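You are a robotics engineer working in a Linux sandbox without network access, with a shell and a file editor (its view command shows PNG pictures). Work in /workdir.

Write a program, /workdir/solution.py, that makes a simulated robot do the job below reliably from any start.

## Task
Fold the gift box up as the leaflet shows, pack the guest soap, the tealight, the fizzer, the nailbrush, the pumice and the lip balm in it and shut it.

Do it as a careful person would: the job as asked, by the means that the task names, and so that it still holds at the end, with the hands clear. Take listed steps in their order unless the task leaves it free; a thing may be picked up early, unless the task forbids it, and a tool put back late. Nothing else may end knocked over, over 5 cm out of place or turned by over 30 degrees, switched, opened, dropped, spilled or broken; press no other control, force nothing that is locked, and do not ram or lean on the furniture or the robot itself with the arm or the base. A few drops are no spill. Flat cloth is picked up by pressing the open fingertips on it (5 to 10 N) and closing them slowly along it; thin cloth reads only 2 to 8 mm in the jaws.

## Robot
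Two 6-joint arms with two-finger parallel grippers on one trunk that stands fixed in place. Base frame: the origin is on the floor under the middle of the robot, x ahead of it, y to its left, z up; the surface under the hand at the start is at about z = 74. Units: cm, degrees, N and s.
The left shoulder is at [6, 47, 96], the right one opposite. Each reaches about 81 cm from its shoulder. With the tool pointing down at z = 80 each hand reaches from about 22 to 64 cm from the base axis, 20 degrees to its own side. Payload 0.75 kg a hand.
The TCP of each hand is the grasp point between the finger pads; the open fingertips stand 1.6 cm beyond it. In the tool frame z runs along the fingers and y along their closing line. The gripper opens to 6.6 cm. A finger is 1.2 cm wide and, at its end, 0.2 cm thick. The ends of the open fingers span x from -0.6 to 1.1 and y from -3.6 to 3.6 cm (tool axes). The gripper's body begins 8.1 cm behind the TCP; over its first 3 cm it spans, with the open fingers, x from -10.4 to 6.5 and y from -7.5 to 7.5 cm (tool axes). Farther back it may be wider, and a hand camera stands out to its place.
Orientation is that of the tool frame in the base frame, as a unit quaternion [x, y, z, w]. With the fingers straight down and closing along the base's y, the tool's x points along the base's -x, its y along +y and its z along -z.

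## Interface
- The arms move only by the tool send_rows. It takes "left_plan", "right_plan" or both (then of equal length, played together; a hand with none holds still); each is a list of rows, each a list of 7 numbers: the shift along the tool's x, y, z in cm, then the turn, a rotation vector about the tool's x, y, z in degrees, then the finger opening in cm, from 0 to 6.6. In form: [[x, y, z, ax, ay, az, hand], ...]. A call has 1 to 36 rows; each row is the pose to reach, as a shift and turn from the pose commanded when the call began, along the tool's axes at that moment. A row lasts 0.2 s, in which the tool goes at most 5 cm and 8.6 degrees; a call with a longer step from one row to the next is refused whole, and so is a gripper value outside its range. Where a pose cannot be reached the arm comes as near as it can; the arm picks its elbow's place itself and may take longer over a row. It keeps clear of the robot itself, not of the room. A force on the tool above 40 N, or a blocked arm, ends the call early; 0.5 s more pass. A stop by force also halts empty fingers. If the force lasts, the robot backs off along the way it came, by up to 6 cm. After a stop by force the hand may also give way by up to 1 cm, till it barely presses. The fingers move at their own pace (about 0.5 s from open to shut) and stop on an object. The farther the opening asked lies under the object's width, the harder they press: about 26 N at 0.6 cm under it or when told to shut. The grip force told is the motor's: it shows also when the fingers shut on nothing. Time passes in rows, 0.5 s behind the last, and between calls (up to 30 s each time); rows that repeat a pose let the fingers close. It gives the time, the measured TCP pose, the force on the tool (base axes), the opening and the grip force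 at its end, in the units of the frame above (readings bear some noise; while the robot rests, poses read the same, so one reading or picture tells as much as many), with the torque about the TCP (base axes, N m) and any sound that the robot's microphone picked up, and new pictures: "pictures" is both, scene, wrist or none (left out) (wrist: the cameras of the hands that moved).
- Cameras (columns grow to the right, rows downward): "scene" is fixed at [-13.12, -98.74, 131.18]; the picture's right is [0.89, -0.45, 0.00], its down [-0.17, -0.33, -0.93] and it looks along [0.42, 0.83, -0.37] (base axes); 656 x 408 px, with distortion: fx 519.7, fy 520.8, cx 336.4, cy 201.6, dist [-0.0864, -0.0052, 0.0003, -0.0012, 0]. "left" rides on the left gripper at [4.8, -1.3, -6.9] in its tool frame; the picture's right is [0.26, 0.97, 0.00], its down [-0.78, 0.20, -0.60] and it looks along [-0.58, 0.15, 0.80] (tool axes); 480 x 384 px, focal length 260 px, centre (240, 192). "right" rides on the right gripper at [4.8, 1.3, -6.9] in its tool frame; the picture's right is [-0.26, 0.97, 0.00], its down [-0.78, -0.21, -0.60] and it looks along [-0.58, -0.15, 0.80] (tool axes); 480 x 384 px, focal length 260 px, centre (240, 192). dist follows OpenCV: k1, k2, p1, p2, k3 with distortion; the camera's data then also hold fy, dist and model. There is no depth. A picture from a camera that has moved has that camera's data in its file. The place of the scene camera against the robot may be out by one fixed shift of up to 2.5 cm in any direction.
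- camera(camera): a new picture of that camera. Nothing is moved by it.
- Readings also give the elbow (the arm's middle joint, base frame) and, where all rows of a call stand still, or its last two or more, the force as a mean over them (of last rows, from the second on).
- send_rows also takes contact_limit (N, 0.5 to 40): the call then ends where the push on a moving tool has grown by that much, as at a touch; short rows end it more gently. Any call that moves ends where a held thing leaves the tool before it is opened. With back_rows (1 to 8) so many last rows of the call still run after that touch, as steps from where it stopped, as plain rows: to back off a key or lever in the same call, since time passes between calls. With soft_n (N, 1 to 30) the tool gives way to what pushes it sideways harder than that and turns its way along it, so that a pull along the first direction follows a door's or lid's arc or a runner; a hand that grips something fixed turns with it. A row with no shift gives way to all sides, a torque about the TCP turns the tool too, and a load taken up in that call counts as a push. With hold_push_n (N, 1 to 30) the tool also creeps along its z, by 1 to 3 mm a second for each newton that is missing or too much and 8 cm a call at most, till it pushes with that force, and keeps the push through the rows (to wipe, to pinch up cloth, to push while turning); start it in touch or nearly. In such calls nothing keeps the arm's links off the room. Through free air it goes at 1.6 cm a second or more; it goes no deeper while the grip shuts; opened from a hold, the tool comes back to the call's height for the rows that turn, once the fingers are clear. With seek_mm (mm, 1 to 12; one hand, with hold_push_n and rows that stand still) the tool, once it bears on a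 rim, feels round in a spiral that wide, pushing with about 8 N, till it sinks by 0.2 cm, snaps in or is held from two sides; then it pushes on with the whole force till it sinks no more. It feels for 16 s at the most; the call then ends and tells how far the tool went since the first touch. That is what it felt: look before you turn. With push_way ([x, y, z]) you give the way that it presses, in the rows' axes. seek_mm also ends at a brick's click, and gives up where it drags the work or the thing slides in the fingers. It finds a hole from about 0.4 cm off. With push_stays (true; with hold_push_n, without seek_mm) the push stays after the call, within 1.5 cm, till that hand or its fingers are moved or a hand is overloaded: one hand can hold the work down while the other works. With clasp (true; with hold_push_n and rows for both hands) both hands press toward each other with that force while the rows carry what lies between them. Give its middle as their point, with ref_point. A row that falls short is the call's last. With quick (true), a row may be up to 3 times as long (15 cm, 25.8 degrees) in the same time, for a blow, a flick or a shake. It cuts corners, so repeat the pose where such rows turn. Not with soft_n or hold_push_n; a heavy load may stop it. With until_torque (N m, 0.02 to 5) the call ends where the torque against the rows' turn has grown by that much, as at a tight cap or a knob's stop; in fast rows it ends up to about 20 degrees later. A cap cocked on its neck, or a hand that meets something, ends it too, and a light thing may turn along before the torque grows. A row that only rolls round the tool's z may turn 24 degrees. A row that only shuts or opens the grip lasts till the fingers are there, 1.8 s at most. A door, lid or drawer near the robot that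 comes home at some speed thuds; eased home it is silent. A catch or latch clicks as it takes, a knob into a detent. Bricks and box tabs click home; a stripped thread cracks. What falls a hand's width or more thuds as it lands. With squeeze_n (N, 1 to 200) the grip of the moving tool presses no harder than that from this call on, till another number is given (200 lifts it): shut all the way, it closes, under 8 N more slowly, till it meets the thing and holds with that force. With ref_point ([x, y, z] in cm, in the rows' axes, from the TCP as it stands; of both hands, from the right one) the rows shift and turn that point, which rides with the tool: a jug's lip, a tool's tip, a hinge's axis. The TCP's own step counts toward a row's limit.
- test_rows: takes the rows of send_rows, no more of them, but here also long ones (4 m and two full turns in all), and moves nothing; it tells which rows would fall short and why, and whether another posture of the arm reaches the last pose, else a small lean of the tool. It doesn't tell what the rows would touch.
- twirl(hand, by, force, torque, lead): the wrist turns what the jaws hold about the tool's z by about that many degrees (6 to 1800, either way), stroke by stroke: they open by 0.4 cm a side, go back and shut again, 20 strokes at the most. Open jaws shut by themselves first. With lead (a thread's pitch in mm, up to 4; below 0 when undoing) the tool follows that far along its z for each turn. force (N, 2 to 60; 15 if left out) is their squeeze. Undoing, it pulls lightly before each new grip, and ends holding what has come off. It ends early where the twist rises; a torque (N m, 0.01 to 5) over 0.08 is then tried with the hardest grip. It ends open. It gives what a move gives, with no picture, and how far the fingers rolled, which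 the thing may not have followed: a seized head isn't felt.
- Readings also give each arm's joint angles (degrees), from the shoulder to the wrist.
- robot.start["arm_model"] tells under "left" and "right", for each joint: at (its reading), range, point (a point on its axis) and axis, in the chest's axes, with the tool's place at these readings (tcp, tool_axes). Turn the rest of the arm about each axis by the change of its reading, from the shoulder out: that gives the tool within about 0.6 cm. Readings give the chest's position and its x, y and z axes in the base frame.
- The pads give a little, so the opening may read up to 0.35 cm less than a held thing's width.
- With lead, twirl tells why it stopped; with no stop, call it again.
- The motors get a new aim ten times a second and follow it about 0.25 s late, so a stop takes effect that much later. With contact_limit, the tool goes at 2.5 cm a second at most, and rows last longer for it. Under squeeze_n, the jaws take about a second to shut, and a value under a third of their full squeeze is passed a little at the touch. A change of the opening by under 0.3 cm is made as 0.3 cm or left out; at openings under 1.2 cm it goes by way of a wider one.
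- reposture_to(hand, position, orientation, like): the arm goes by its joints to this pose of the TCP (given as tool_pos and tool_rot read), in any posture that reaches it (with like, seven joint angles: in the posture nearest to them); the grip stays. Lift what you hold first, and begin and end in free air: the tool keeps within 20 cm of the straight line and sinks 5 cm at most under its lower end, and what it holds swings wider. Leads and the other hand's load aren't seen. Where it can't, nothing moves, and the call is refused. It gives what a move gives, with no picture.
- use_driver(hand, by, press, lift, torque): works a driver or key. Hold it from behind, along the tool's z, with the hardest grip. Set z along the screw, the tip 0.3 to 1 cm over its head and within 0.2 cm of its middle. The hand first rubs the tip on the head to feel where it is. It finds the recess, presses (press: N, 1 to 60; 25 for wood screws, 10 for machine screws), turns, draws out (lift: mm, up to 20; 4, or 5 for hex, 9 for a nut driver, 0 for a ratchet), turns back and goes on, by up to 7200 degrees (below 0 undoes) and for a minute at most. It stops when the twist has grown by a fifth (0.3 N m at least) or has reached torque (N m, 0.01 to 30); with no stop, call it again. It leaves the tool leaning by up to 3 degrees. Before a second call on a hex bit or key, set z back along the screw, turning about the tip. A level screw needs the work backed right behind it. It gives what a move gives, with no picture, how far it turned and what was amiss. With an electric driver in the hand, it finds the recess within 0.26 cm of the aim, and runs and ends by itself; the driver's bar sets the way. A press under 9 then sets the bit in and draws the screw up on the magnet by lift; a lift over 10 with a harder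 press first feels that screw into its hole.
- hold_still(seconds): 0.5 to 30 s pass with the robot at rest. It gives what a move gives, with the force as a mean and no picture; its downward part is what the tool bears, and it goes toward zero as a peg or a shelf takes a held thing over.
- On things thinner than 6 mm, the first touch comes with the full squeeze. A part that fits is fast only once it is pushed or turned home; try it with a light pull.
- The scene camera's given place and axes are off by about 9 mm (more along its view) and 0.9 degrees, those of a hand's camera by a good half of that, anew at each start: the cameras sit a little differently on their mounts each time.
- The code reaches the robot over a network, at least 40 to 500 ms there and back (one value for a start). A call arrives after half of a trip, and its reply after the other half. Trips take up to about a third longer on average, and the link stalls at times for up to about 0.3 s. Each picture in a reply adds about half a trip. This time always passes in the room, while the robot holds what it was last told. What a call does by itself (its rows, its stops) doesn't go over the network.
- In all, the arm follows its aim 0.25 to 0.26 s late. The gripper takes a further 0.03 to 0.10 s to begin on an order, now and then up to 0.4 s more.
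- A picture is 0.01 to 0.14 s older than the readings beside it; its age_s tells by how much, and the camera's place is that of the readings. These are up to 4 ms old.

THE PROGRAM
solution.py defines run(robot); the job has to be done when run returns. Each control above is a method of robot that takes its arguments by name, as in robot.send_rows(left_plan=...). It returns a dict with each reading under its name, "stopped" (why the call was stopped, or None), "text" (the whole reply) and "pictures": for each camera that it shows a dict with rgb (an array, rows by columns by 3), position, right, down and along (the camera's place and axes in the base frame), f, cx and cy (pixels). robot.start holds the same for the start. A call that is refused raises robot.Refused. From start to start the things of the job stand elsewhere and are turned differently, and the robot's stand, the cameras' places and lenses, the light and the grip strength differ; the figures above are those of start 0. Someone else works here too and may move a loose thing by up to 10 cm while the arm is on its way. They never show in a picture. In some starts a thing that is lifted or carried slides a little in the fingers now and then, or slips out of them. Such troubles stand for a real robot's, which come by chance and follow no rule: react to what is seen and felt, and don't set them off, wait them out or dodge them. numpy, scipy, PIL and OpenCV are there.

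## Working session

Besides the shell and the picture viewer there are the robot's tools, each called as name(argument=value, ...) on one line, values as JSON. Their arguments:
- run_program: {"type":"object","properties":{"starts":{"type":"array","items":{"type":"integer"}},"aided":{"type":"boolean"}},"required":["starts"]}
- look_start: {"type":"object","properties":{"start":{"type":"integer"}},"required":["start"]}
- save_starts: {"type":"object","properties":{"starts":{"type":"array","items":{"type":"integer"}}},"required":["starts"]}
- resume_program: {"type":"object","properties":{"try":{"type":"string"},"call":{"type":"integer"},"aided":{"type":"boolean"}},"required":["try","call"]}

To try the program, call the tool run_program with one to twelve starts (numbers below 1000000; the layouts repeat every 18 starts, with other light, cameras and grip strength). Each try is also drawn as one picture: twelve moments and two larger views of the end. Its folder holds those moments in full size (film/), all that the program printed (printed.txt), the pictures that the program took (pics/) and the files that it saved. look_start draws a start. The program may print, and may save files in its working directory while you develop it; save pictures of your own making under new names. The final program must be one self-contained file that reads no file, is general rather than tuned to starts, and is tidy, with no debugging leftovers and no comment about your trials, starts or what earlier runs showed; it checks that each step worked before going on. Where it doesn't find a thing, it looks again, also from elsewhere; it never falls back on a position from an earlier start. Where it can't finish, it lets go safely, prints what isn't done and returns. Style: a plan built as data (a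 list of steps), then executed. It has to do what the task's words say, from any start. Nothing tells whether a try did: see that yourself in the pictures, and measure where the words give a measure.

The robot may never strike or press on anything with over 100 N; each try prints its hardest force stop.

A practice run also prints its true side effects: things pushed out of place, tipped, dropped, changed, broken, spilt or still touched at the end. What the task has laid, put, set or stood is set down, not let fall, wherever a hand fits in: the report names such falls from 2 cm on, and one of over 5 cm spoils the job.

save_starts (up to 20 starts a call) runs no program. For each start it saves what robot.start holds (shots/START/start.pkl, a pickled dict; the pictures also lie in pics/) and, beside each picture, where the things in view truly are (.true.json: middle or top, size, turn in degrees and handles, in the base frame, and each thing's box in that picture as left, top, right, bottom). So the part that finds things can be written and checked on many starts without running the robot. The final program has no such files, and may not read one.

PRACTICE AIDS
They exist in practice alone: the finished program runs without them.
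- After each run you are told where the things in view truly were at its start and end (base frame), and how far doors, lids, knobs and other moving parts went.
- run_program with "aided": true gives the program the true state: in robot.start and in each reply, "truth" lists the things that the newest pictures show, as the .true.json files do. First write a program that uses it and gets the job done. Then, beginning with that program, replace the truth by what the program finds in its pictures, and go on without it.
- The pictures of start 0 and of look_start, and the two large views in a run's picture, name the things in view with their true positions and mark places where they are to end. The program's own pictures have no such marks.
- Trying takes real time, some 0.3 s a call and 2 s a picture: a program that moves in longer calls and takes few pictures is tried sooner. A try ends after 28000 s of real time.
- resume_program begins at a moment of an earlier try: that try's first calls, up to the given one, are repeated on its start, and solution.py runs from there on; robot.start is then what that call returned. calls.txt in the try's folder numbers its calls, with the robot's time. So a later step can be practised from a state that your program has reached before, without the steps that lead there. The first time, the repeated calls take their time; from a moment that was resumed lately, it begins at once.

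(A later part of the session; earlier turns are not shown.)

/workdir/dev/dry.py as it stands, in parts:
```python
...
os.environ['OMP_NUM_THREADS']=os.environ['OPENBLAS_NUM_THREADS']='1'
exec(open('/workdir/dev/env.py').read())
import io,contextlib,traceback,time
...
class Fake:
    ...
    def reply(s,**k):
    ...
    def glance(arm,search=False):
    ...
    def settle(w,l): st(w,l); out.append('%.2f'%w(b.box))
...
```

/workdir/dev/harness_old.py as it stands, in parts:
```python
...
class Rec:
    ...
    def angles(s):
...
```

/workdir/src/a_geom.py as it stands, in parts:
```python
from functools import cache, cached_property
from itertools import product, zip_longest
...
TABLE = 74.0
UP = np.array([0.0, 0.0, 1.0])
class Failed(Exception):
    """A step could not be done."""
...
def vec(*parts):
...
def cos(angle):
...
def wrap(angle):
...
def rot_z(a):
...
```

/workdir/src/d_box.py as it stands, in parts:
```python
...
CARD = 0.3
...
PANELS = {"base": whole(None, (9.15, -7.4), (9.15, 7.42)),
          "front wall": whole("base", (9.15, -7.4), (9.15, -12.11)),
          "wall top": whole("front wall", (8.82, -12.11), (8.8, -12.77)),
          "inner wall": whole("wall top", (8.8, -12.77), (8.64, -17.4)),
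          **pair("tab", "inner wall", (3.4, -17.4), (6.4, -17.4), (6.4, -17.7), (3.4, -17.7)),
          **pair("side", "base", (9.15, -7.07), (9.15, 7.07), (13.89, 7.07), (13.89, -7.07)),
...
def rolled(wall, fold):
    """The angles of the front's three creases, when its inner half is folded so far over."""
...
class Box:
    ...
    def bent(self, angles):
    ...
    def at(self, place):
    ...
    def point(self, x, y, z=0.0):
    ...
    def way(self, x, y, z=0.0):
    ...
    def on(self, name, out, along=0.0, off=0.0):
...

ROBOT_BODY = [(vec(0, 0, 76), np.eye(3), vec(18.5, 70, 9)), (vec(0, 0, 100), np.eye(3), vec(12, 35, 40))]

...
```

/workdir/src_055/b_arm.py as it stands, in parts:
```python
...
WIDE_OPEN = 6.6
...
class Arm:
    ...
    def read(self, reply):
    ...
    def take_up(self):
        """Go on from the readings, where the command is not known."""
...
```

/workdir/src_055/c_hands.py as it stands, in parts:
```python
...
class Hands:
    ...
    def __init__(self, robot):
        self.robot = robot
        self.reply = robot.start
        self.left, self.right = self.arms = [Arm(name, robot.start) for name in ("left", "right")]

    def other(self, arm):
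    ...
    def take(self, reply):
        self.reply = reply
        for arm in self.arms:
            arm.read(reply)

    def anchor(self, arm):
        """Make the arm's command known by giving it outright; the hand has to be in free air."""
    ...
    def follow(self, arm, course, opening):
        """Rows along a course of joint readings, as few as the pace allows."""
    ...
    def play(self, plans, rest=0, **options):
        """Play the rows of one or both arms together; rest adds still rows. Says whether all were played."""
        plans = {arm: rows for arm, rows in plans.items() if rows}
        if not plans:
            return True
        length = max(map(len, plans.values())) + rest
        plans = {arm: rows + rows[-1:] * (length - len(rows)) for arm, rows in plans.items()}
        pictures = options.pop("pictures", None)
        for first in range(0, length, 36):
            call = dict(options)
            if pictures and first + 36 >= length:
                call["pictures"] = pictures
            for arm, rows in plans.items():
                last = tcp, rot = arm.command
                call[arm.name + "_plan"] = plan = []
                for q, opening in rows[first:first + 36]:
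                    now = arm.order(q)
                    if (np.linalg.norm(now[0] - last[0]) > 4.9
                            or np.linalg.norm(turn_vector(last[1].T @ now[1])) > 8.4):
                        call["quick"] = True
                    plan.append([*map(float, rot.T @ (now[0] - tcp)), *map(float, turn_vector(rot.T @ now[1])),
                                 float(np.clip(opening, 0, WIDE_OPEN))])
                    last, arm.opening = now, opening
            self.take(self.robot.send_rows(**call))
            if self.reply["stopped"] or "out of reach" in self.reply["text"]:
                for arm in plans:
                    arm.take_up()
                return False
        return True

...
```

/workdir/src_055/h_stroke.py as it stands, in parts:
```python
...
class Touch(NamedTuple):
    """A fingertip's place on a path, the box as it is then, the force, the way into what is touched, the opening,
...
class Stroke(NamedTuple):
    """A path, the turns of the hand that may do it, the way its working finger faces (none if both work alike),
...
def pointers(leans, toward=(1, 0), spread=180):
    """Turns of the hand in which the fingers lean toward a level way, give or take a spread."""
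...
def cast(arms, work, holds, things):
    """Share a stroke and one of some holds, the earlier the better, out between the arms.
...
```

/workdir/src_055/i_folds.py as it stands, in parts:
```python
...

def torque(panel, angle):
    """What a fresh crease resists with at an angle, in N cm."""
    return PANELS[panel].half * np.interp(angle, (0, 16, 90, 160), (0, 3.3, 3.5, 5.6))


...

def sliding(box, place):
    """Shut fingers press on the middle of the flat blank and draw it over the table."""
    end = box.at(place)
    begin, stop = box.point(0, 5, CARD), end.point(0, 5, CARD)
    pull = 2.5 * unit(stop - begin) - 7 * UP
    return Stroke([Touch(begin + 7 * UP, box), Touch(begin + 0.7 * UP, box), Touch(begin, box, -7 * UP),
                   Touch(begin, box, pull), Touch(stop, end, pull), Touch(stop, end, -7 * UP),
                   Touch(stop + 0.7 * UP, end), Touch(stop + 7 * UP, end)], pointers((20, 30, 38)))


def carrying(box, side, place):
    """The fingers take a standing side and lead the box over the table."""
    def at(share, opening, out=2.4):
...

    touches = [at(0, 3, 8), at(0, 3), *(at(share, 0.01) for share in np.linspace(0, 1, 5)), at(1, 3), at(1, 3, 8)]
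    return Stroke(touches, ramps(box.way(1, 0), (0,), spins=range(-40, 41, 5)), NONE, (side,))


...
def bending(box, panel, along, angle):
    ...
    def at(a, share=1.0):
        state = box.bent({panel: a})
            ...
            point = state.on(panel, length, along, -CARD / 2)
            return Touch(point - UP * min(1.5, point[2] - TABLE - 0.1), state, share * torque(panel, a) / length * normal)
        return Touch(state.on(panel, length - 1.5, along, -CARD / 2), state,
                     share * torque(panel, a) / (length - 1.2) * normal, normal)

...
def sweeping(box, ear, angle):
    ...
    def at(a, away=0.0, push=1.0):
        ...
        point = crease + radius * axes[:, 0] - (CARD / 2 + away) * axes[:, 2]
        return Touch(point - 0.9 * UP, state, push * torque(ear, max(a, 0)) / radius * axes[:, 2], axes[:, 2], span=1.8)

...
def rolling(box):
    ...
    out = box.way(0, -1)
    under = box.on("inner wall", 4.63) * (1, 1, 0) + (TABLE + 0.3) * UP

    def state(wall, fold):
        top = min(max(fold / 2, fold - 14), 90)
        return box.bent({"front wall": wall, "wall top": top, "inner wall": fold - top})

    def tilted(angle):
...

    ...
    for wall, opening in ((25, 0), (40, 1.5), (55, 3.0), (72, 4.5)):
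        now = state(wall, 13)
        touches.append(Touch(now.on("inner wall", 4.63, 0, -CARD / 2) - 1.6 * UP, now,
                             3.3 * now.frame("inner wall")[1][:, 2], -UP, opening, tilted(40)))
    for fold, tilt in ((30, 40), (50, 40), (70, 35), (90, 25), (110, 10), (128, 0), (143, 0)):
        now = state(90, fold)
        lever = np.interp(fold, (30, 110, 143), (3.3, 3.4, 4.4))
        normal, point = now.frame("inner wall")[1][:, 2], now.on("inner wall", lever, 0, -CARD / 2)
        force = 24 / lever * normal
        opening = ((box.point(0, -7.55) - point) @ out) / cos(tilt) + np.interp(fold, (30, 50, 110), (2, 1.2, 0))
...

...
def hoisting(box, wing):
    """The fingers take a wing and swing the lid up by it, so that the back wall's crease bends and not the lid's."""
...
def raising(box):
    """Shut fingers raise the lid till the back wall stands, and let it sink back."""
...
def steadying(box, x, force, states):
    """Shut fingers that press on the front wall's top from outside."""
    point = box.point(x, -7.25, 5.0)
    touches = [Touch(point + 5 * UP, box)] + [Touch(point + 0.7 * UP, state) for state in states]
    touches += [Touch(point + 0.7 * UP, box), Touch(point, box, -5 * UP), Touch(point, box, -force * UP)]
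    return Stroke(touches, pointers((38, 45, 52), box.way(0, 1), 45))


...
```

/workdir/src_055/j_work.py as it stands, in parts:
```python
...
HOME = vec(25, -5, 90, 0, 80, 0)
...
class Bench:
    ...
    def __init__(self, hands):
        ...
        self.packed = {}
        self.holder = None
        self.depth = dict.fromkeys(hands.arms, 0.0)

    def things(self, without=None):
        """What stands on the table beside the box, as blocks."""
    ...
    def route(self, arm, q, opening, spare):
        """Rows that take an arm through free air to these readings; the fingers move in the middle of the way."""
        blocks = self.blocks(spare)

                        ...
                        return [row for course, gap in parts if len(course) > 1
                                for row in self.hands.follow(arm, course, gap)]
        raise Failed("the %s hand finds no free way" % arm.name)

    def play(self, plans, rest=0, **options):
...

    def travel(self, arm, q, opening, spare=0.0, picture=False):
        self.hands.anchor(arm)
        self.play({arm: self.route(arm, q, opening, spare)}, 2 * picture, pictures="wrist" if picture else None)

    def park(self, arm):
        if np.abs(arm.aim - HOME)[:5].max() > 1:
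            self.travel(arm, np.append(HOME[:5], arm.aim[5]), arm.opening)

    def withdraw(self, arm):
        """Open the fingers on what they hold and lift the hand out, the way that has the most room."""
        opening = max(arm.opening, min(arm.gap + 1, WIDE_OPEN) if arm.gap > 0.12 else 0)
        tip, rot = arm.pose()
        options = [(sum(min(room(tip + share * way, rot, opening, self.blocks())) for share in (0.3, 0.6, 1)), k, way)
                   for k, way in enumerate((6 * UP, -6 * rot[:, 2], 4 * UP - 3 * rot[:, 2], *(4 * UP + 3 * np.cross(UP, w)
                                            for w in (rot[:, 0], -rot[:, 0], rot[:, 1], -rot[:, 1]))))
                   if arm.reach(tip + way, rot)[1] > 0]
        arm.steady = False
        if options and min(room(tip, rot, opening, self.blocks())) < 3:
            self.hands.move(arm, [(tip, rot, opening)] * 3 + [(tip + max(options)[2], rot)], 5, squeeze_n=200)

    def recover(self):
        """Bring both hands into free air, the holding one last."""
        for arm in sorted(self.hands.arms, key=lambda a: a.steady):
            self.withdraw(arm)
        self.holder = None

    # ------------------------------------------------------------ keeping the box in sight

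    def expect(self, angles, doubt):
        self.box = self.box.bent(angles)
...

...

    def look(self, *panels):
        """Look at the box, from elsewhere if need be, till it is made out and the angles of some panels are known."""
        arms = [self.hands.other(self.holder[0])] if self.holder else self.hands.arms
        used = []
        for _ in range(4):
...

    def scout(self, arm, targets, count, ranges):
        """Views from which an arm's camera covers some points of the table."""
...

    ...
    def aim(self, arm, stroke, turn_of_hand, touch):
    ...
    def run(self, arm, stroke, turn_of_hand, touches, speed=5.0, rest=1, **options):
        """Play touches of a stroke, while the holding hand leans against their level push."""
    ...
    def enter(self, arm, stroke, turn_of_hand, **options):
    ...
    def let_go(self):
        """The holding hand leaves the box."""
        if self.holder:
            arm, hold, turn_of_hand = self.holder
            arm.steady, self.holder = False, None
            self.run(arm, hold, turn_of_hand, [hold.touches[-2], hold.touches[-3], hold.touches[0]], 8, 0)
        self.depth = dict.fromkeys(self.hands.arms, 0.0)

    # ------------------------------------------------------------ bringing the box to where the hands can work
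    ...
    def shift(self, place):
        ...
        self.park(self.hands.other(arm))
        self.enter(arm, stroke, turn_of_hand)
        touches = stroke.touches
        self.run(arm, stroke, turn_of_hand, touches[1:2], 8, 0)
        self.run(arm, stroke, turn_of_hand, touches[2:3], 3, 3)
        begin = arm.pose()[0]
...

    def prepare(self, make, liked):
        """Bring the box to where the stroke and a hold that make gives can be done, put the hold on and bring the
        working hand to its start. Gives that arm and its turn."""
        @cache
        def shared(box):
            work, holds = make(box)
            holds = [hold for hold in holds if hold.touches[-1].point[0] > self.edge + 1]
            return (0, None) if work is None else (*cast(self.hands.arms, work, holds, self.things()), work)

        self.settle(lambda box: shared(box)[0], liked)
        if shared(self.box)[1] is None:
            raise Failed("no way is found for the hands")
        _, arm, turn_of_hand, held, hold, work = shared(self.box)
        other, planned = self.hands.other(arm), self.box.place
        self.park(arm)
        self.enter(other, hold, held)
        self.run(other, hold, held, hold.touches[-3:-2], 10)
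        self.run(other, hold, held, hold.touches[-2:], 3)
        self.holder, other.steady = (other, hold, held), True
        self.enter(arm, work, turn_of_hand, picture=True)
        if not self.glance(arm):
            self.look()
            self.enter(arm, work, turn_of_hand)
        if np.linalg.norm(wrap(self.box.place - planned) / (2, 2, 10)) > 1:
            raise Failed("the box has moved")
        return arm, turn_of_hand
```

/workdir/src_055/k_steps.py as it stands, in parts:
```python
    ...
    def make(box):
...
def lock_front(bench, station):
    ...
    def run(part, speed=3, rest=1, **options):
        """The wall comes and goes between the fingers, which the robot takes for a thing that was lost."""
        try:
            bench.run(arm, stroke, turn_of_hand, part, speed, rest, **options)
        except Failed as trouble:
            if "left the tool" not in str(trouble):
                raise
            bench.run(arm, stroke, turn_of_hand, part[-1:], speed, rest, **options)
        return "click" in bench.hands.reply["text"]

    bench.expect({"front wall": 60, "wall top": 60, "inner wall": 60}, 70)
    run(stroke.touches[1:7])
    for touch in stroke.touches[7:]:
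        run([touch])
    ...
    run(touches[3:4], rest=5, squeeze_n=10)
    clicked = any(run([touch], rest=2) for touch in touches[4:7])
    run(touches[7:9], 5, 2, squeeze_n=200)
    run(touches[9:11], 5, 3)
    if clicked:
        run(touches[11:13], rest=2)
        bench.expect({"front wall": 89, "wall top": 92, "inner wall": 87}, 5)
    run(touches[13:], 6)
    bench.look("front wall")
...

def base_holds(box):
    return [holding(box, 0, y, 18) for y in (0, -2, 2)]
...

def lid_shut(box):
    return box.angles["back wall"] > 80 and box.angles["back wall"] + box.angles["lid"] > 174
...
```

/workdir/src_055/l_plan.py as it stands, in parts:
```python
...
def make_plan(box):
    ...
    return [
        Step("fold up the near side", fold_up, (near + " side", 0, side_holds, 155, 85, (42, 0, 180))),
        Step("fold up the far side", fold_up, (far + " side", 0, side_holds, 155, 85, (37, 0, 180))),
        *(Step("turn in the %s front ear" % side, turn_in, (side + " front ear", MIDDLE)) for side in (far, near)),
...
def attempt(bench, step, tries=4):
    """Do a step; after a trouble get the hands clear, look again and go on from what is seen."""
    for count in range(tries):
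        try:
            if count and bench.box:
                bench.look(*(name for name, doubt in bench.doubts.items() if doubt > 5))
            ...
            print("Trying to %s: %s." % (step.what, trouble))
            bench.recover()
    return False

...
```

```bash
cd /workdir; cat > dev/ed.py <<'E'
def edit(f,*pairs):
    p='/workdir/'+(f if '/' in f else 'src/'+f+'.py'); s=open(p).read()
    for a,b in zip(pairs[::2],pairs[1::2]):
        assert s.count(a)==1,(f,s.count(a),a[:70]); s=s.replace(a,b)
    open(p,'w').write(s)
def between(f,a,b,new):
    p='/workdir/'+(f if '/' in f else 'src/'+f+'.py'); s=open(p).read()
    i=s.index(a); k=s.index(b,i+1) if b else len(s); open(p,'w').write(s[:i]+new+s[k:])
E
python - <<'E'
exec(open('/workdir/dev/ed.py').read())
edit('c_hands','''                for arm in plans:
                    arm.take_up()''','''                for arm in self.arms if self.reply["stopped"] else plans:
                    arm.take_up()''')
edit('d_box','vec(18.5, 70, 9)','vec(19.7, 70, 9)')
between('i_folds','def torque','def sliding','''def torque(panel, angle, rest=0.0):
    """What a crease resists with at an angle, in N cm; up to where it was bent before, it is a spring."""
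    rest = max(rest, 0.0)
    before = 13 + rest / 0.6
    return (PANELS[panel].half * np.interp(max(angle, before), (13, 90, 160), (3.2, 3.5, 5.6))
            * np.clip((angle - rest) / (before - rest), 0.05, 1))


def bearing(box, point, rise, force, states):
    """The touches of a hold: open fingers above a point shut and press on it, clear of the box in some states."""
    return [Touch(point + rise * UP, box, opening=WIDE_OPEN), Touch(point + rise * UP, box),
            *(Touch(point + 0.7 * UP, state) for state in (*states, box)),
            Touch(point, box, -5 * UP), Touch(point, box, -force * UP)]


def holding(box, x, y, force, states=()):
    """Shut fingers that press the card to the table."""
    return Stroke(bearing(box, box.point(x, y, CARD), 8, force, states), pointers((20, 30, 38)))


''')
edit('i_folds','share * torque(panel, a) / length * normal','share * torque(panel, a, begin) / length * normal',
 'share * torque(panel, a) / (length - 1.2) * normal','share * torque(panel, a, begin) / (length - 1.2) * normal',
 'push * torque(ear, max(a, 0)) / radius','push * torque(ear, a, begin) / radius',
 '''    point = box.point(x, -7.25, 5.0)
    touches = [Touch(point + 5 * UP, box)] + [Touch(point + 0.7 * UP, state) for state in states]
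    touches += [Touch(point + 0.7 * UP, box), Touch(point, box, -5 * UP), Touch(point, box, -force * UP)]
    return Stroke(touches, pointers((38, 45, 52), box.way(0, 1), 45))''','''    return Stroke(bearing(box, box.point(x, -7.25, 5.0), 5, force, states), pointers((38, 45, 52), box.way(0, 1), 45))''',
 '''    return Stroke([Touch(begin + 7 * UP, box), Touch(begin + 0.7 * UP, box), Touch(begin, box, -7 * UP),''',
 '''    return Stroke([*bearing(box, begin, 8, 7, ())[:3], Touch(begin, box, -7 * UP),''',
 "touches = [at(0, 3, 8), at(0, 3), *(","touches = [at(0, WIDE_OPEN, 9), at(0, 3, 8), at(0, 3), *(",
 '''    under = box.on("inner wall", 4.63) * (1, 1, 0) + (TABLE + 0.3) * UP

    def state(wall, fold):
        top = min(max(fold / 2, fold - 14), 90)
        return box.bent({"front wall": wall, "wall top": top, "inner wall": fold - top})
''','''    under, rest = box.point(0, -17.3, 0.3), box.angles["wall top"] + box.angles["inner wall"]
''',
 '''        now = state(wall, 13)
''','''        now = box.bent(rolled(wall, 13))
''','''        now = state(90, fold)
''','''        now = box.bent(rolled(90, fold))
''',"force = 24 / lever * normal","force = 24 / lever * normal * torque(\"inner wall\", fold, rest) / torque(\"inner wall\", fold)")
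between('j_work','    def travel','    def withdraw','''    def travel(self, arm, q, opening, spare=0.0, picture=False):
        """Take an arm to these readings; the other one makes way unless it holds the box."""
        if self.holder and self.holder[0] is arm:
            self.let_go()
        self.hands.anchor(arm)
        rows, other = self.route(arm, q, opening, spare), self.hands.other(arm)
        if rows is None and not self.holder:
            self.hands.anchor(other)
            self.play({other: self.route(other, np.append(HOME[:5], other.aim[5]), other.opening, spare)})
            rows = self.route(arm, q, opening, spare)
        if rows is None:
            raise Failed("the %s hand finds no free way" % arm.name)
        self.play({arm: rows}, 2 * picture, pictures="wrist" if picture else None)

    def park(self, arm):
        if np.abs(arm.aim - HOME)[:5].max() > 1:
            self.travel(arm, np.append(HOME[:5], arm.aim[5]), arm.opening)

''')
edit('j_work','''                                for row in self.hands.follow(arm, course, gap)]
        raise Failed("the %s hand finds no free way" % arm.name)
''','''                                for row in self.hands.follow(arm, course, gap)]
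''','"""Rows that take an arm through free air to these readings; the fingers move in the middle of the way."""',
'"""Rows that take an arm through free air to these readings, or None; the fingers move in the middle of the way."""')
between('j_work','    def recover','    # ------------------------------------------------------------ keeping','''    def recover(self):
        """Bring both hands into free air, the holding one last."""
        arms = sorted(self.hands.arms, key=lambda arm: arm.steady)
        self.holder, self.depth = None, dict.fromkeys(arms, 0.0)
        for move, arm in product((self.withdraw, self.park), arms):
            with suppress(Failed, self.hands.robot.Refused):
                move(arm)

''')
edit('a_geom','from functools import','from contextlib import suppress\nfrom functools import')
edit('j_work','''    def look(self, *panels):
        """Look at the box, from elsewhere if need be, till it is made out and the angles of some panels are known."""
        arms = [self.hands.other(self.holder[0])] if self.holder else self.hands.arms
''','''    def look(self, *panels, busy=None):
        """Look at the box, from elsewhere if need be, till it is made out and the angles of some panels are known."""
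        arms = [arm for arm in self.hands.arms if arm is not busy and not arm.steady]
''','''    def scout(self''','''    def arrive(self, arm, stroke, turn_of_hand):
        """Take a hand to the start of a stroke, and make sure that the box still lies where it did."""
        planned = self.box.place
        self.enter(arm, stroke, turn_of_hand, picture=True)
        if not self.glance(arm):
            self.look()
            self.check_place(planned)
            self.park(self.hands.other(arm)) if not self.holder else None
            self.enter(arm, stroke, turn_of_hand)
        self.check_place(planned)

    def check_place(self, planned):
        if np.linalg.norm(wrap(self.box.place - planned) / (1.5, 1.5, 8)) > 1:
            raise Failed("the box has moved")

    def scout(self''',
'''        if self.holder:
            arm, hold, turn_of_hand = self.holder
            arm.steady, self.holder = False, None
            self.run(arm, hold, turn_of_hand, [hold.touches[-2], hold.touches[-3], hold.touches[0]], 8, 0)
''','''        if self.holder:
            arm, hold, turn_of_hand = self.holder
            self.park(self.hands.other(arm))
            arm.steady, self.holder = False, None
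            self.run(arm, hold, turn_of_hand, [hold.touches[-2], hold.touches[-3], hold.touches[1]], 8, 0)
''','''        self.enter(arm, stroke, turn_of_hand)
        touches = stroke.touches
        self.run(arm, stroke, turn_of_hand, touches[1:2], 8, 0)
''','''        self.arrive(arm, stroke, turn_of_hand)
        touches = stroke.touches[1:]
        self.run(arm, stroke, turn_of_hand, touches[:1], 8, 1)
        self.run(arm, stroke, turn_of_hand, touches[1:2], 8, 0)
''')
between('j_work','    def prepare',None,'''    def prepare(self, make, liked):
        """Bring the box to where the stroke and a hold that make gives can be done, put the hold on and bring the
        working hand to its start. Gives that arm and its turn, which is unlike those that failed at this step."""
        @cache
        def shared(box):
            work, holds = make(box)
            if work is None:
                return 0, None
            fresh = np.ones(len(work.turns), bool)
            for failed in self.tried:
                fresh &= np.einsum("nij,ij->n", work.turns, rot_z(box.place[2]) @ failed) < 1 + 2 * cos(12)
            work = work._replace(turns=work.turns[fresh])
            holds = [hold for hold in holds if hold.touches[-1].point[0] > self.edge + 1]
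            return *cast(self.hands.arms, work, holds, self.things()), work

        self.settle(lambda box: shared(box)[0], liked)
        if shared(self.box)[1] is None:
            self.tried = []
            raise Failed("no way is found for the hands")
        _, arm, turn_of_hand, held, hold, work = shared(self.box)
        other = self.hands.other(arm)
        self.turned = rot_z(-self.box.place[2]) @ turn_of_hand
        self.park(arm)
        self.arrive(other, hold, held)
        shift = self.box.point(0, 0) - hold.touches[0].box.point(0, 0)
        hold = hold._replace(touches=[touch._replace(point=touch.point + shift) for touch in hold.touches])
        self.run(other, hold, held, hold.touches[1:2] * 2 + hold.touches[-3:-2], 10)
        self.run(other, hold, held, hold.touches[-2:], 3)
        self.holder, other.steady = (other, hold, held), True
        self.arrive(arm, work, turn_of_hand)
        return arm, turn_of_hand
''')
edit('j_work','''        self.holder = None
        self.depth = dict.fromkeys(hands.arms, 0.0)
''','''        self.holder = None
        self.depth = dict.fromkeys(hands.arms, 0.0)
        self.turned, self.tried = None, []
''','''            self.park(self.hands.other(arm)) if not self.holder else None
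''','''            if not self.holder:
                self.park(self.hands.other(arm))
''')
edit('l_plan','''    for count in range(tries):
        try:
''','''    bench.tried = []
    for count in range(tries):
        bench.turned = None
        try:
''','''            bench.recover()
''','''            bench.tried += [] if bench.turned is None else [bench.turned]
            bench.recover()
''','side_holds, 155, 85, (42','side_holds, 163, 85, (42','side_holds, 155, 85, (37','side_holds, 163, 85, (37')
edit('k_steps','''        """The wall comes and goes between the fingers, which the robot takes for a thing that was lost."""
        try:
            bench.run(arm, stroke, turn_of_hand, part, speed, rest, **options)
        except Failed as trouble:
            if "left the tool" not in str(trouble):
                raise
            bench.run(arm, stroke, turn_of_hand, part[-1:], speed, rest, **options)
        return "click" in bench.hands.reply["text"]

    bench.expect({"front wall": 60, "wall top": 60, "inner wall": 60}, 70)
''','''        """The wall comes and goes between the fingers, which the robot takes for a thing that was lost."""
        for _ in range(3):
            try:
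                return bench.run(arm, stroke, turn_of_hand, part, speed, rest, **options)
            except Failed as trouble:
                if "left the tool" not in str(trouble):
                    raise
                part = part[-1:]

    bench.hands.clicks = 0
    bench.expect(rolled(50, 70), 90)
''','''    clicked = any(run([touch], rest=2) for touch in touches[4:7])
''','''    for touch in touches[4:7]:
        run([touch], rest=2)
        if bench.hands.clicks > 1:
            break
''','''    if clicked:
        run(touches[11:13], rest=2)
        bench.expect({"front wall": 89, "wall top": 92, "inner wall": 87}, 5)
''','''    if bench.hands.clicks:
        run(touches[11:13], rest=2)
''')
edit('c_hands','''        self.reply = robot.start
''','''        self.reply = robot.start
        self.clicks = 0
''','''        self.reply = reply
        for arm''','''        self.reply = reply
        self.clicks += reply["text"].count("click")
        for arm''')
between('k_steps','def base_holds','def lid_shut','''def with_base_holds(stroke):
    """A stroke on the lid and holds on the base that are out of the lid's way."""
    states = sorted((touch.box for touch in stroke.touches), key=lid_slope)[-3:]
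    return stroke, [holding(stroke.touches[0].box, 0, y, 18, states) for y in (-2, 0)] + [
        steadying(stroke.touches[0].box, 0, 18, states)]


def lid_slope(box):
    return box.angles["back wall"] + box.angles["lid"]


def raise_back(bench, wing, station):
    """Swing the lid up by a wing to start the back wall's crease, then push the back wall upright."""
    if lid_slope(bench.box) < 14:
        arm, turn_of_hand = bench.prepare(lambda box: with_base_holds(hoisting(box, wing)), station)
        stroke = hoisting(bench.box, wing)
        bench.expect({"back wall": 22}, 30)
        bench.expect({"lid": 0}, 2)
        for first, last, rest in ((1, 2, 1), (2, 3, 4), (3, 9, 1), (9, 11, 0), (11, 12, 3), (12, 13, 0)):
            bench.run(arm, stroke, turn_of_hand, stroke.touches[first:last], rest=rest)
        bench.look("back wall", "lid")
        if lid_slope(bench.box) < 14:
            raise Failed("the back wall stays flat")
    if lid_slope(bench.box) < 35:
        arm, turn_of_hand = bench.prepare(lambda box: with_base_holds(raising(box)), station)
        stroke = raising(bench.box)
        bench.expect({"back wall": 40}, 25)
        bench.expect({"lid": 5, "flap": bench.box.angles["flap"]}, 4)
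        bench.run(arm, stroke, turn_of_hand, stroke.touches[1:-4])
        bench.run(arm, stroke, turn_of_hand, stroke.touches[-4:], 8)
        bench.look("back wall", "lid")
        if lid_slope(bench.box) < 35:
            raise Failed("the back wall sinks back")


''')
E
cat dev/dry.py
```

```text
# dry run of the plan on an ideal robot with the true layouts; perception is replaced by expectation
import os
os.environ['OMP_NUM_THREADS']=os.environ['OPENBLAS_NUM_THREADS']='1'
exec(open('/workdir/dev/env.py').read())
import io,contextlib,traceback,time
from multiprocessing import Pool
LAY=pickle.load(open('/workdir/dev/layouts.pkl','rb')); TAB=pickle.load(open('/workdir/dev/tables.pkl','rb'))
class Fake:
    class Refused(Exception): pass
    def __init__(s): s.hands=None; s.rows=0; s.pics=0; s.start=s.reply(); s.item=0
    def reply(s,**k):
        r={'stopped':None,'text':'heard: click','time':s.rows*0.2,'pictures':{}}
        for i,n in enumerate(('left','right')):
            a=s.hands.arms[i] if s.hands else None
            r[n+'_joint angles']=np.insert(a.aim if a else vec(30,10,80,0,80,0),2,0); r[n+'_opening']=max(a.opening,s.item) if a else 6.6; r[n+'_wrist_force']=[0,0,0]
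        return r
    def send_rows(s,**k):
        s.rows+=len(k.get('left_plan') or k['right_plan'])+4
        return s.reply()
    def __getattr__(s,k): return s.reply
CW=carry_ware
def one(k):
    t0=time.time(); f=Fake(); hands=Hands(f); f.hands=hands; b=Bench(hands); T=LAY[k]; g=T['gift box']; out=[]
    b.box=Box((*g['centre'][:2],g['yaw'])); b.edge,lf=TAB[k]; ax=lf[1]@rot_y(30); b.leaflet=((lf[0]-10*lf[1][:,0])*(1,1,0)+74*UP+ax@(9,0,16),ax,vec(9.3,21.6,17))
    b.wares={n:vec(*T[n]['centre'][:2],0 if WARES[n].round else T[n]['yaw']) if n in T else vec(50,-42,10) for n in WARES}
    def view(arm): f.pics+=1
    hands.view=view
    def glance(arm,search=False):
        f.pics+=1; a=b.box.angles; new={}
        for n,d in b.doubts.items():
            if d>0 and a[n]>60: new[n]=70 if n=='flap' and a[n]<80 else max(a[n],96) if 'wing' in n else max(a[n],89)
            if d>0 and 0<a[n]<12 and n not in('lid',): new[n]=12 if n!='front wall' else 8
            if n=='flap' and d>50: new[n]=70
        b.box=b.box.bent(new); b.doubts={n:min(d,2.0) for n,d in b.doubts.items()}; return True
    b.glance=glance
    b.miss=lambda *a:np.zeros(3)
    globals()['sight_ware']=lambda *a:True
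    cw=CW
    def carry(bench,h):
        f.item=h.width
        if h.floor==TABLE: out.append('fetch%s %.2f'%(h.skew,share_haul(bench,bench.box,h)[0]))
        return cw(bench,h)
    globals()['carry_ware']=carry
    sh=b.shift
    def shift(p): out.append('->(%.0f,%.0f,%.0f)'%(p[0],p[1],p[2]%360)); sh(p)
    b.shift=shift
    st=b.settle
    def settle(w,l): st(w,l); out.append('%.2f'%w(b.box))
    b.settle=settle
    buf=io.StringIO()
    try:
        with contextlib.redirect_stdout(buf):
            for s in make_plan(b.box):
                n=s.arguments[0]; out.append('|'+(''.join(w[0] for w in n.split()) if isinstance(n,str) else s.what.split()[0]))
                f.item=WARES[n].size[1] if s.action is pack else 0
                if n=='guest soap' and not os.environ.get('ALL'): out[:]=[]
                if not attempt(b,s,1):
                    out.append('FAIL '+buf.getvalue().strip().split(': ',1)[-1][-70:]); buf.truncate(0); buf.seek(0)
                    if s.action is not pack: break
    except Exception: out.append(traceback.format_exc()[-600:])
    return '%d (%.0f,%.0f,%.0f) e%.0f %s  T%.0f P%d cpu%.0f'%(k,*g['centre'][:2],g['yaw']%360,b.edge,' '.join(out).replace(' |','|'),f.rows*0.2,f.pics,time.time()-t0)
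if __name__=='__main__':
    with Pool(2) as p:
        for r in p.imap(one,[int(a) for a in sys.argv[1:]] or range(18)): print(r,flush=True)
```

```bash
cd /workdir && ls && wc -l src/*.py && cat dev/harness.py && cat dev/build.py && cat dev/dry.py
```

```text
dev
exp
pics
runs
shots
solution.py
src
src_055
src_old
start0
v
    98 src/a_geom.py
   131 src/b_arm.py
   124 src/c_hands.py
   165 src/d_box.py
   149 src/e_view.py
   163 src/f_track.py
   159 src/g_survey.py
   167 src/g_table.py
   102 src/h_stroke.py
   230 src/i_folds.py
   339 src/j_work.py
   396 src/k_steps.py
    66 src/l_plan.py
  2289 total
import pickle, base64, zlib, time, traceback, builtins
np.set_printoptions(suppress=True, linewidth=200, precision=2)
LOG=[]; VIEWS=[]; OFF=np.zeros(3); ASSIST=False; UNTIL=None; BRIEF=[]
def note(*a): LOG.append('%d %.0f '%(REC.n,REC.t)+' '.join(map(str,a)))
def print(*a): note('##',*a); BRIEF.append('%d '%REC.n+' '.join(map(str,a)).replace('Trying to ','')[:110])
def tname(p): return p.replace(' wing',' lid wing').replace('flap','lid flap')
ab=lambda k:''.join(w[0] for w in k.split()).upper() if ' ' in k else k
class Rec:
    def __init__(s, robot, n0=0):
        s.robot=robot; s.start=robot.start; s.Refused=robot.Refused; s.log=[]; s.n=n0; s.truth={}; s.fresh={}; s.hands=None; s.t=0; s._old={}
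        s.eat(robot.start)
    def eat(s, r):
        s.t=r.get('time',s.t)
        if r.get('truth') and r.get('pictures'):
            s.fresh={t['name'].replace('gift box ',''):t for t in r['truth']}; s.truth.update(s.fresh)
    def __getattr__(s, k):
        f=getattr(s.robot,k)
        def g(**kw):
            try: r=f(**kw)
            except s.Refused as e: note('REFUSED',k,e); raise
            s.n+=1; s.eat(r)
            e=dict(n=s.n,call=k,kw=kw,reply={a:b for a,b in r.items() if a not in('pictures','truth')},pics=list(r.get('pictures',{})))
            if s.hands is not None: e['arms']={a.name:dict(aim=a.aim.copy(),cal=a.calibration.copy(),drag=a.drag.copy()) for a in s.hands.arms}
            s.log.append(e)
            x=[l for l in r.get('text','').split('\n') if l and (not l.startswith(('left','right','time','chest','taken','stops so','stopped')) or 'reach' in l)]
            if r.get('stopped') or x: note('!!',(r.get('stopped') or '')[:90],x)
            return r
        return g
    def news(s):
        now={ab(k):'%.0f'%(t['now']+0.01) for k,t in sorted(s.fresh.items()) if 'now' in t}
        out=' '.join('%s=%s'%(k,v) for k,v in now.items() if abs(float(s._old.get(k,0))-float(v))>0.9); s._old.update(now); return out
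def true_box(b):
    t=REC.fresh.get('gift box'); place=vec(*t['centre'][:2],t['yaw'])+OFF if t else None
    return place,{p:REC.fresh[tname(p)]['now'] for p in PANELS if 'now' in REC.fresh.get(tname(p),{})}
_view=Hands.view
def _logged(self,arm):
    v=_view(self,arm)
    VIEWS.append(dict(n=REC.n,arm=arm.name,joints=arm.joints.copy(),gap=arm.gap,cal=arm.calibration.copy(),png=cv2.imencode('.png',v.rgb)[1].tobytes(),f=v.focal,c=v.centre,truth=dict(REC.truth),fresh=list(REC.fresh),off=OFF.copy(),other=self.other(arm).joints.copy()))
    return v
Hands.view=_logged
_track=track; SHARES=[]
def track(*a):
    r=_track(*a); SHARES.append(round(r[2],2)); return r
_glance=Bench.glance
def glance(b,arm,search=False):
    before=b.box; doubts=dict(b.doubts); SHARES.clear(); ok=_glance(b,arm,search)
    VIEWS[-1].update(prior=(before.place,before.angles,doubts),post=(b.box.place,b.box.angles,dict(b.doubts)),search=search)
    place,ang=true_box(b); s='glance %s%s #%d %s'%(arm.name[0],'*'*search,len(VIEWS)-1,SHARES)
    s+=' '+' '.join('%s=%.0f~%.0f'%(ab(p),b.box.angles[p],b.doubts[p]) for p in PANELS if doubts[p]>4 or abs(b.box.angles[p]-before.angles[p])>3)
    if place is not None:
        e=wrap(b.box.place-place); bad={p:a for p,a in ang.items() if abs(a-b.box.angles[p])>5}
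        s+=' err %s | %s'%(e.round(1),REC.news())
        if bad: s+=' BAD '+' '.join('%s %.0f/%.0f'%(ab(p),b.box.angles[p],a) for p,a in bad.items())
        if ASSIST:
            if np.hypot(*e[:2])>0.7 or abs(e[2])>2.5: b.box=b.box.at(place); s+=' SETPLACE'
            bad|={p:a for p,a in ang.items() if b.doubts[p]>4.9}
            b.box=b.box.bent(bad); b.doubts|={p:2.0 for p in bad}; ok=True
    else: s+=' at %s'%b.box.place.round(1)
    note(s); return ok
Bench.glance=glance
_shift=Bench.shift
def shift(b,place): note('shift',b.box.place.round(1),'->',place.round(1)); _shift(b,place)
Bench.shift=shift
_prep=Bench.prepare
def prepare(b,make,liked):
    arm,T=_prep(b,make,liked); note('prepared',arm.name,'q',arm.aim.round(),'hold',b.holder[0].aim.round()); return arm,T
Bench.prepare=prepare
_miss=Bench.miss
def miss(b,arm,stroke,touch):
    m=_miss(b,arm,stroke,touch); note('   miss',(m@rot_z(b.box.place[2])).round(2),'F',(arm.force@rot_z(b.box.place[2])).round()); return m
Bench.miss=miss
_sight=sight_ware
def sight_ware(b,views,name):
    r=_sight(b,views,name); t=REC.fresh.get(name); VIEWS[-1]['ware']=name
    note('sight #%d'%(len(VIEWS)-1),name,r,b.wares.get(name),t and (vec(*t['centre'][:2],t['yaw'])+OFF).round(1),sorted(round(c,1) for c,m,p in find_wares.options if m==name)); return r
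_held=Haul.held_by
def held_by(h,arm): note('gap %.2f of %.1f'%(arm.gap,h.width)); return _held(h,arm)
Haul.held_by=held_by
def checkpoint(b,name,index):
    h=b.holder and (b.hands.arms.index(b.holder[0]),[(t.point,t.force) for t in b.holder[1].touches],tuple(b.holder[1][1:]),b.holder[2])
    st=dict(n=REC.n,arms=[dict(a.__dict__) for a in b.hands.arms],place=b.box.place,angles=b.box.angles,holder=h,depth=list(b.depth.values()),off=OFF.copy(),index=index,first=FIRST,
        rest={k:v for k,v in b.__dict__.items() if k not in('hands','box','holder','depth')})
    pickle.dump(st,open('ck_%s.pkl'%name,'wb'))
def begin(robot):
    global REC,FIRST
    st=pickle.loads(zlib.decompress(base64.b64decode(STATE))) if STATE else None
    REC=Rec(robot,st['n'] if st else 0); hands=Hands(REC); REC.hands=hands; b=Bench(hands)
    if st:
        for a,d in zip(hands.arms,st['arms']): a.__dict__.update(d)
        b.__dict__.update(st['rest']); b.box=Box(st['place'],st['angles']); b.depth=dict(zip(hands.arms,st['depth'])); OFF[:]=st['off']; FIRST=st['first']
        if st['holder']:
            i,t,rest,held=st['holder']; b.holder=hands.arms[i],Stroke([Touch(p,b.box,f) for p,f in t],*rest),held
    return b,st
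def save(b):
    pickle.dump(REC.log,open('log.pkl','wb')); open('log.txt','w').write('\n'.join(LOG)+'\n')
    pickle.dump(dict(views=VIEWS,cal={a.name:a.calibration for a in b.hands.arms}),open('views.pkl','wb'))
    builtins.print('\n'.join(BRIEF[-7:]))
def run(robot):
    global FIRST
    t0=time.time(); b,st=begin(robot); k=-1
    try:
        if not st:
            if not attempt(b,Step('find',chart_table)): return
            FIRST=b.box.place; VIEWS[0]['place']=FIRST; g=REC.truth.get('gift box')
            if g: OFF[:]=wrap(FIRST-vec(*g['centre'][:2],g['yaw']))
            note('charted',FIRST,'off',OFF,'edge',b.edge,'leaflet',b.leaflet[0],{n[:3]:p.round(1).tolist() for n,p in b.wares.items()})
        plan=make_plan(Box(FIRST))
        for k in range(st['index'] if st else 0,UNTIL or len(plan)):
            checkpoint(b,str(k),k); note('== step',k,plan[k].what)
            if not attempt(b,plan[k],TRIES): break
        else: k+=1; checkpoint(b,str(k),k)
        attempt(b,Step('clear',finish),1)
    except Exception: print(traceback.format_exc()[-700:]); BRIEF.append(LOG[-1][-400:])
    finally:
        BRIEF.append('reached step %d, call %d, t %.0f, real %.0f'%(k,REC.n,REC.t,time.time()-t0)); save(b)
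TRIES=4
# usage: build.py "python settings or file" [run checkpoint]
import sys,glob,base64,zlib,pickle,os
src=''.join(open(f).read() for f in sorted(glob.glob('/workdir/src/*.py')))
state=''
if len(sys.argv)>2:
    raw=open(f'/workdir/runs/{sys.argv[2]}/ck_{sys.argv[3]}.pkl','rb').read(); state=base64.b64encode(zlib.compress(raw)).decode()
    print('resume call',pickle.loads(raw)['n'])
extra=open(sys.argv[1]).read() if os.path.exists(sys.argv[1]) else sys.argv[1]
out=src+'\nSTATE=%r\n'%state+open('/workdir/dev/harness.py').read()+'\n'+extra+'\n'
compile(out,'solution.py','exec'); open('/workdir/solution.py','w').write(out)
# dry run of the plan on an ideal robot with the true layouts; perception is replaced by expectation
import os
os.environ['OMP_NUM_THREADS']=os.environ['OPENBLAS_NUM_THREADS']='1'
exec(open('/workdir/dev/env.py').read())
import io,contextlib,traceback,time
from multiprocessing import Pool
LAY=pickle.load(open('/workdir/dev/layouts.pkl','rb')); TAB=pickle.load(open('/workdir/dev/tables.pkl','rb'))
class Fake:
    class Refused(Exception): pass
    def __init__(s): s.hands=None; s.rows=0; s.pics=0; s.start=s.reply(); s.item=0
    def reply(s,**k):
        r={'stopped':None,'text':'heard: click','time':s.rows*0.2,'pictures':{}}
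        for i,n in enumerate(('left','right')):
            a=s.hands.arms[i] if s.hands else None
            r[n+'_joint angles']=np.insert(a.aim if a else vec(30,10,80,0,80,0),2,0); r[n+'_opening']=max(a.opening,s.item) if a else 6.6; r[n+'_wrist_force']=[0,0,0]
        return r
    def send_rows(s,**k):
        s.rows+=len(k.get('left_plan') or k['right_plan'])+4
        return s.reply()
    def __getattr__(s,k): return s.reply
CW=carry_ware
def one(k):
    t0=time.time(); f=Fake(); hands=Hands(f); f.hands=hands; b=Bench(hands); T=LAY[k]; g=T['gift box']; out=[]
    b.box=Box((*g['centre'][:2],g['yaw'])); b.edge,lf=TAB[k]; ax=lf[1]@rot_y(30); b.leaflet=((lf[0]-10*lf[1][:,0])*(1,1,0)+74*UP+ax@(9,0,16),ax,vec(9.3,21.6,17))
    b.wares={n:vec(*T[n]['centre'][:2],0 if WARES[n].round else T[n]['yaw']) if n in T else vec(50,-42,10) for n in WARES}
    def view(arm): f.pics+=1
    hands.view=view
    def glance(arm,search=False):
        f.pics+=1; a=b.box.angles; new={}
        for n,d in b.doubts.items():
            if d>0 and a[n]>60: new[n]=70 if n=='flap' and a[n]<80 else max(a[n],96) if 'wing' in n else max(a[n],89)
            if d>0 and 0<a[n]<12 and n not in('lid',): new[n]=12 if n!='front wall' else 8
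            if n=='flap' and d>50: new[n]=70
        b.box=b.box.bent(new); b.doubts={n:min(d,2.0) for n,d in b.doubts.items()}; return True
    b.glance=glance
    b.miss=lambda *a:np.zeros(3)
    globals()['sight_ware']=lambda *a:True
    cw=CW
    def carry(bench,h):
        f.item=h.width
        if h.floor==TABLE: out.append('fetch%s %.2f'%(h.skew,share_haul(bench,bench.box,h)[0]))
        return cw(bench,h)
    globals()['carry_ware']=carry
    sh=b.shift
    def shift(p): out.append('->(%.0f,%.0f,%.0f)'%(p[0],p[1],p[2]%360)); sh(p)
    b.shift=shift
    st=b.settle
    def settle(w,l): st(w,l); out.append('%.2f'%w(b.box))
    b.settle=settle
    buf=io.StringIO()
    try:
        with contextlib.redirect_stdout(buf):
            for s in make_plan(b.box):
                n=s.arguments[0]; out.append('|'+(''.join(w[0] for w in n.split()) if isinstance(n,str) else s.what.split()[0]))
                f.item=WARES[n].size[1] if s.action is pack else 0
                if n=='guest soap' and not os.environ.get('ALL'): out[:]=[]
                if not attempt(b,s,1):
                    out.append('FAIL '+buf.getvalue().strip().split(': ',1)[-1][-70:]); buf.truncate(0); buf.seek(0)
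                    if s.action is not pack: break
    except Exception: out.append(traceback.format_exc()[-600:])
    return '%d (%.0f,%.0f,%.0f) e%.0f %s  T%.0f P%d cpu%.0f'%(k,*g['centre'][:2],g['yaw']%360,b.edge,' '.join(out).replace(' |','|'),f.rows*0.2,f.pics,time.time()-t0)
if __name__=='__main__':
    with Pool(2) as p:
        for r in p.imap(one,[int(a) for a in sys.argv[1:]] or range(18)): print(r,flush=True)
```

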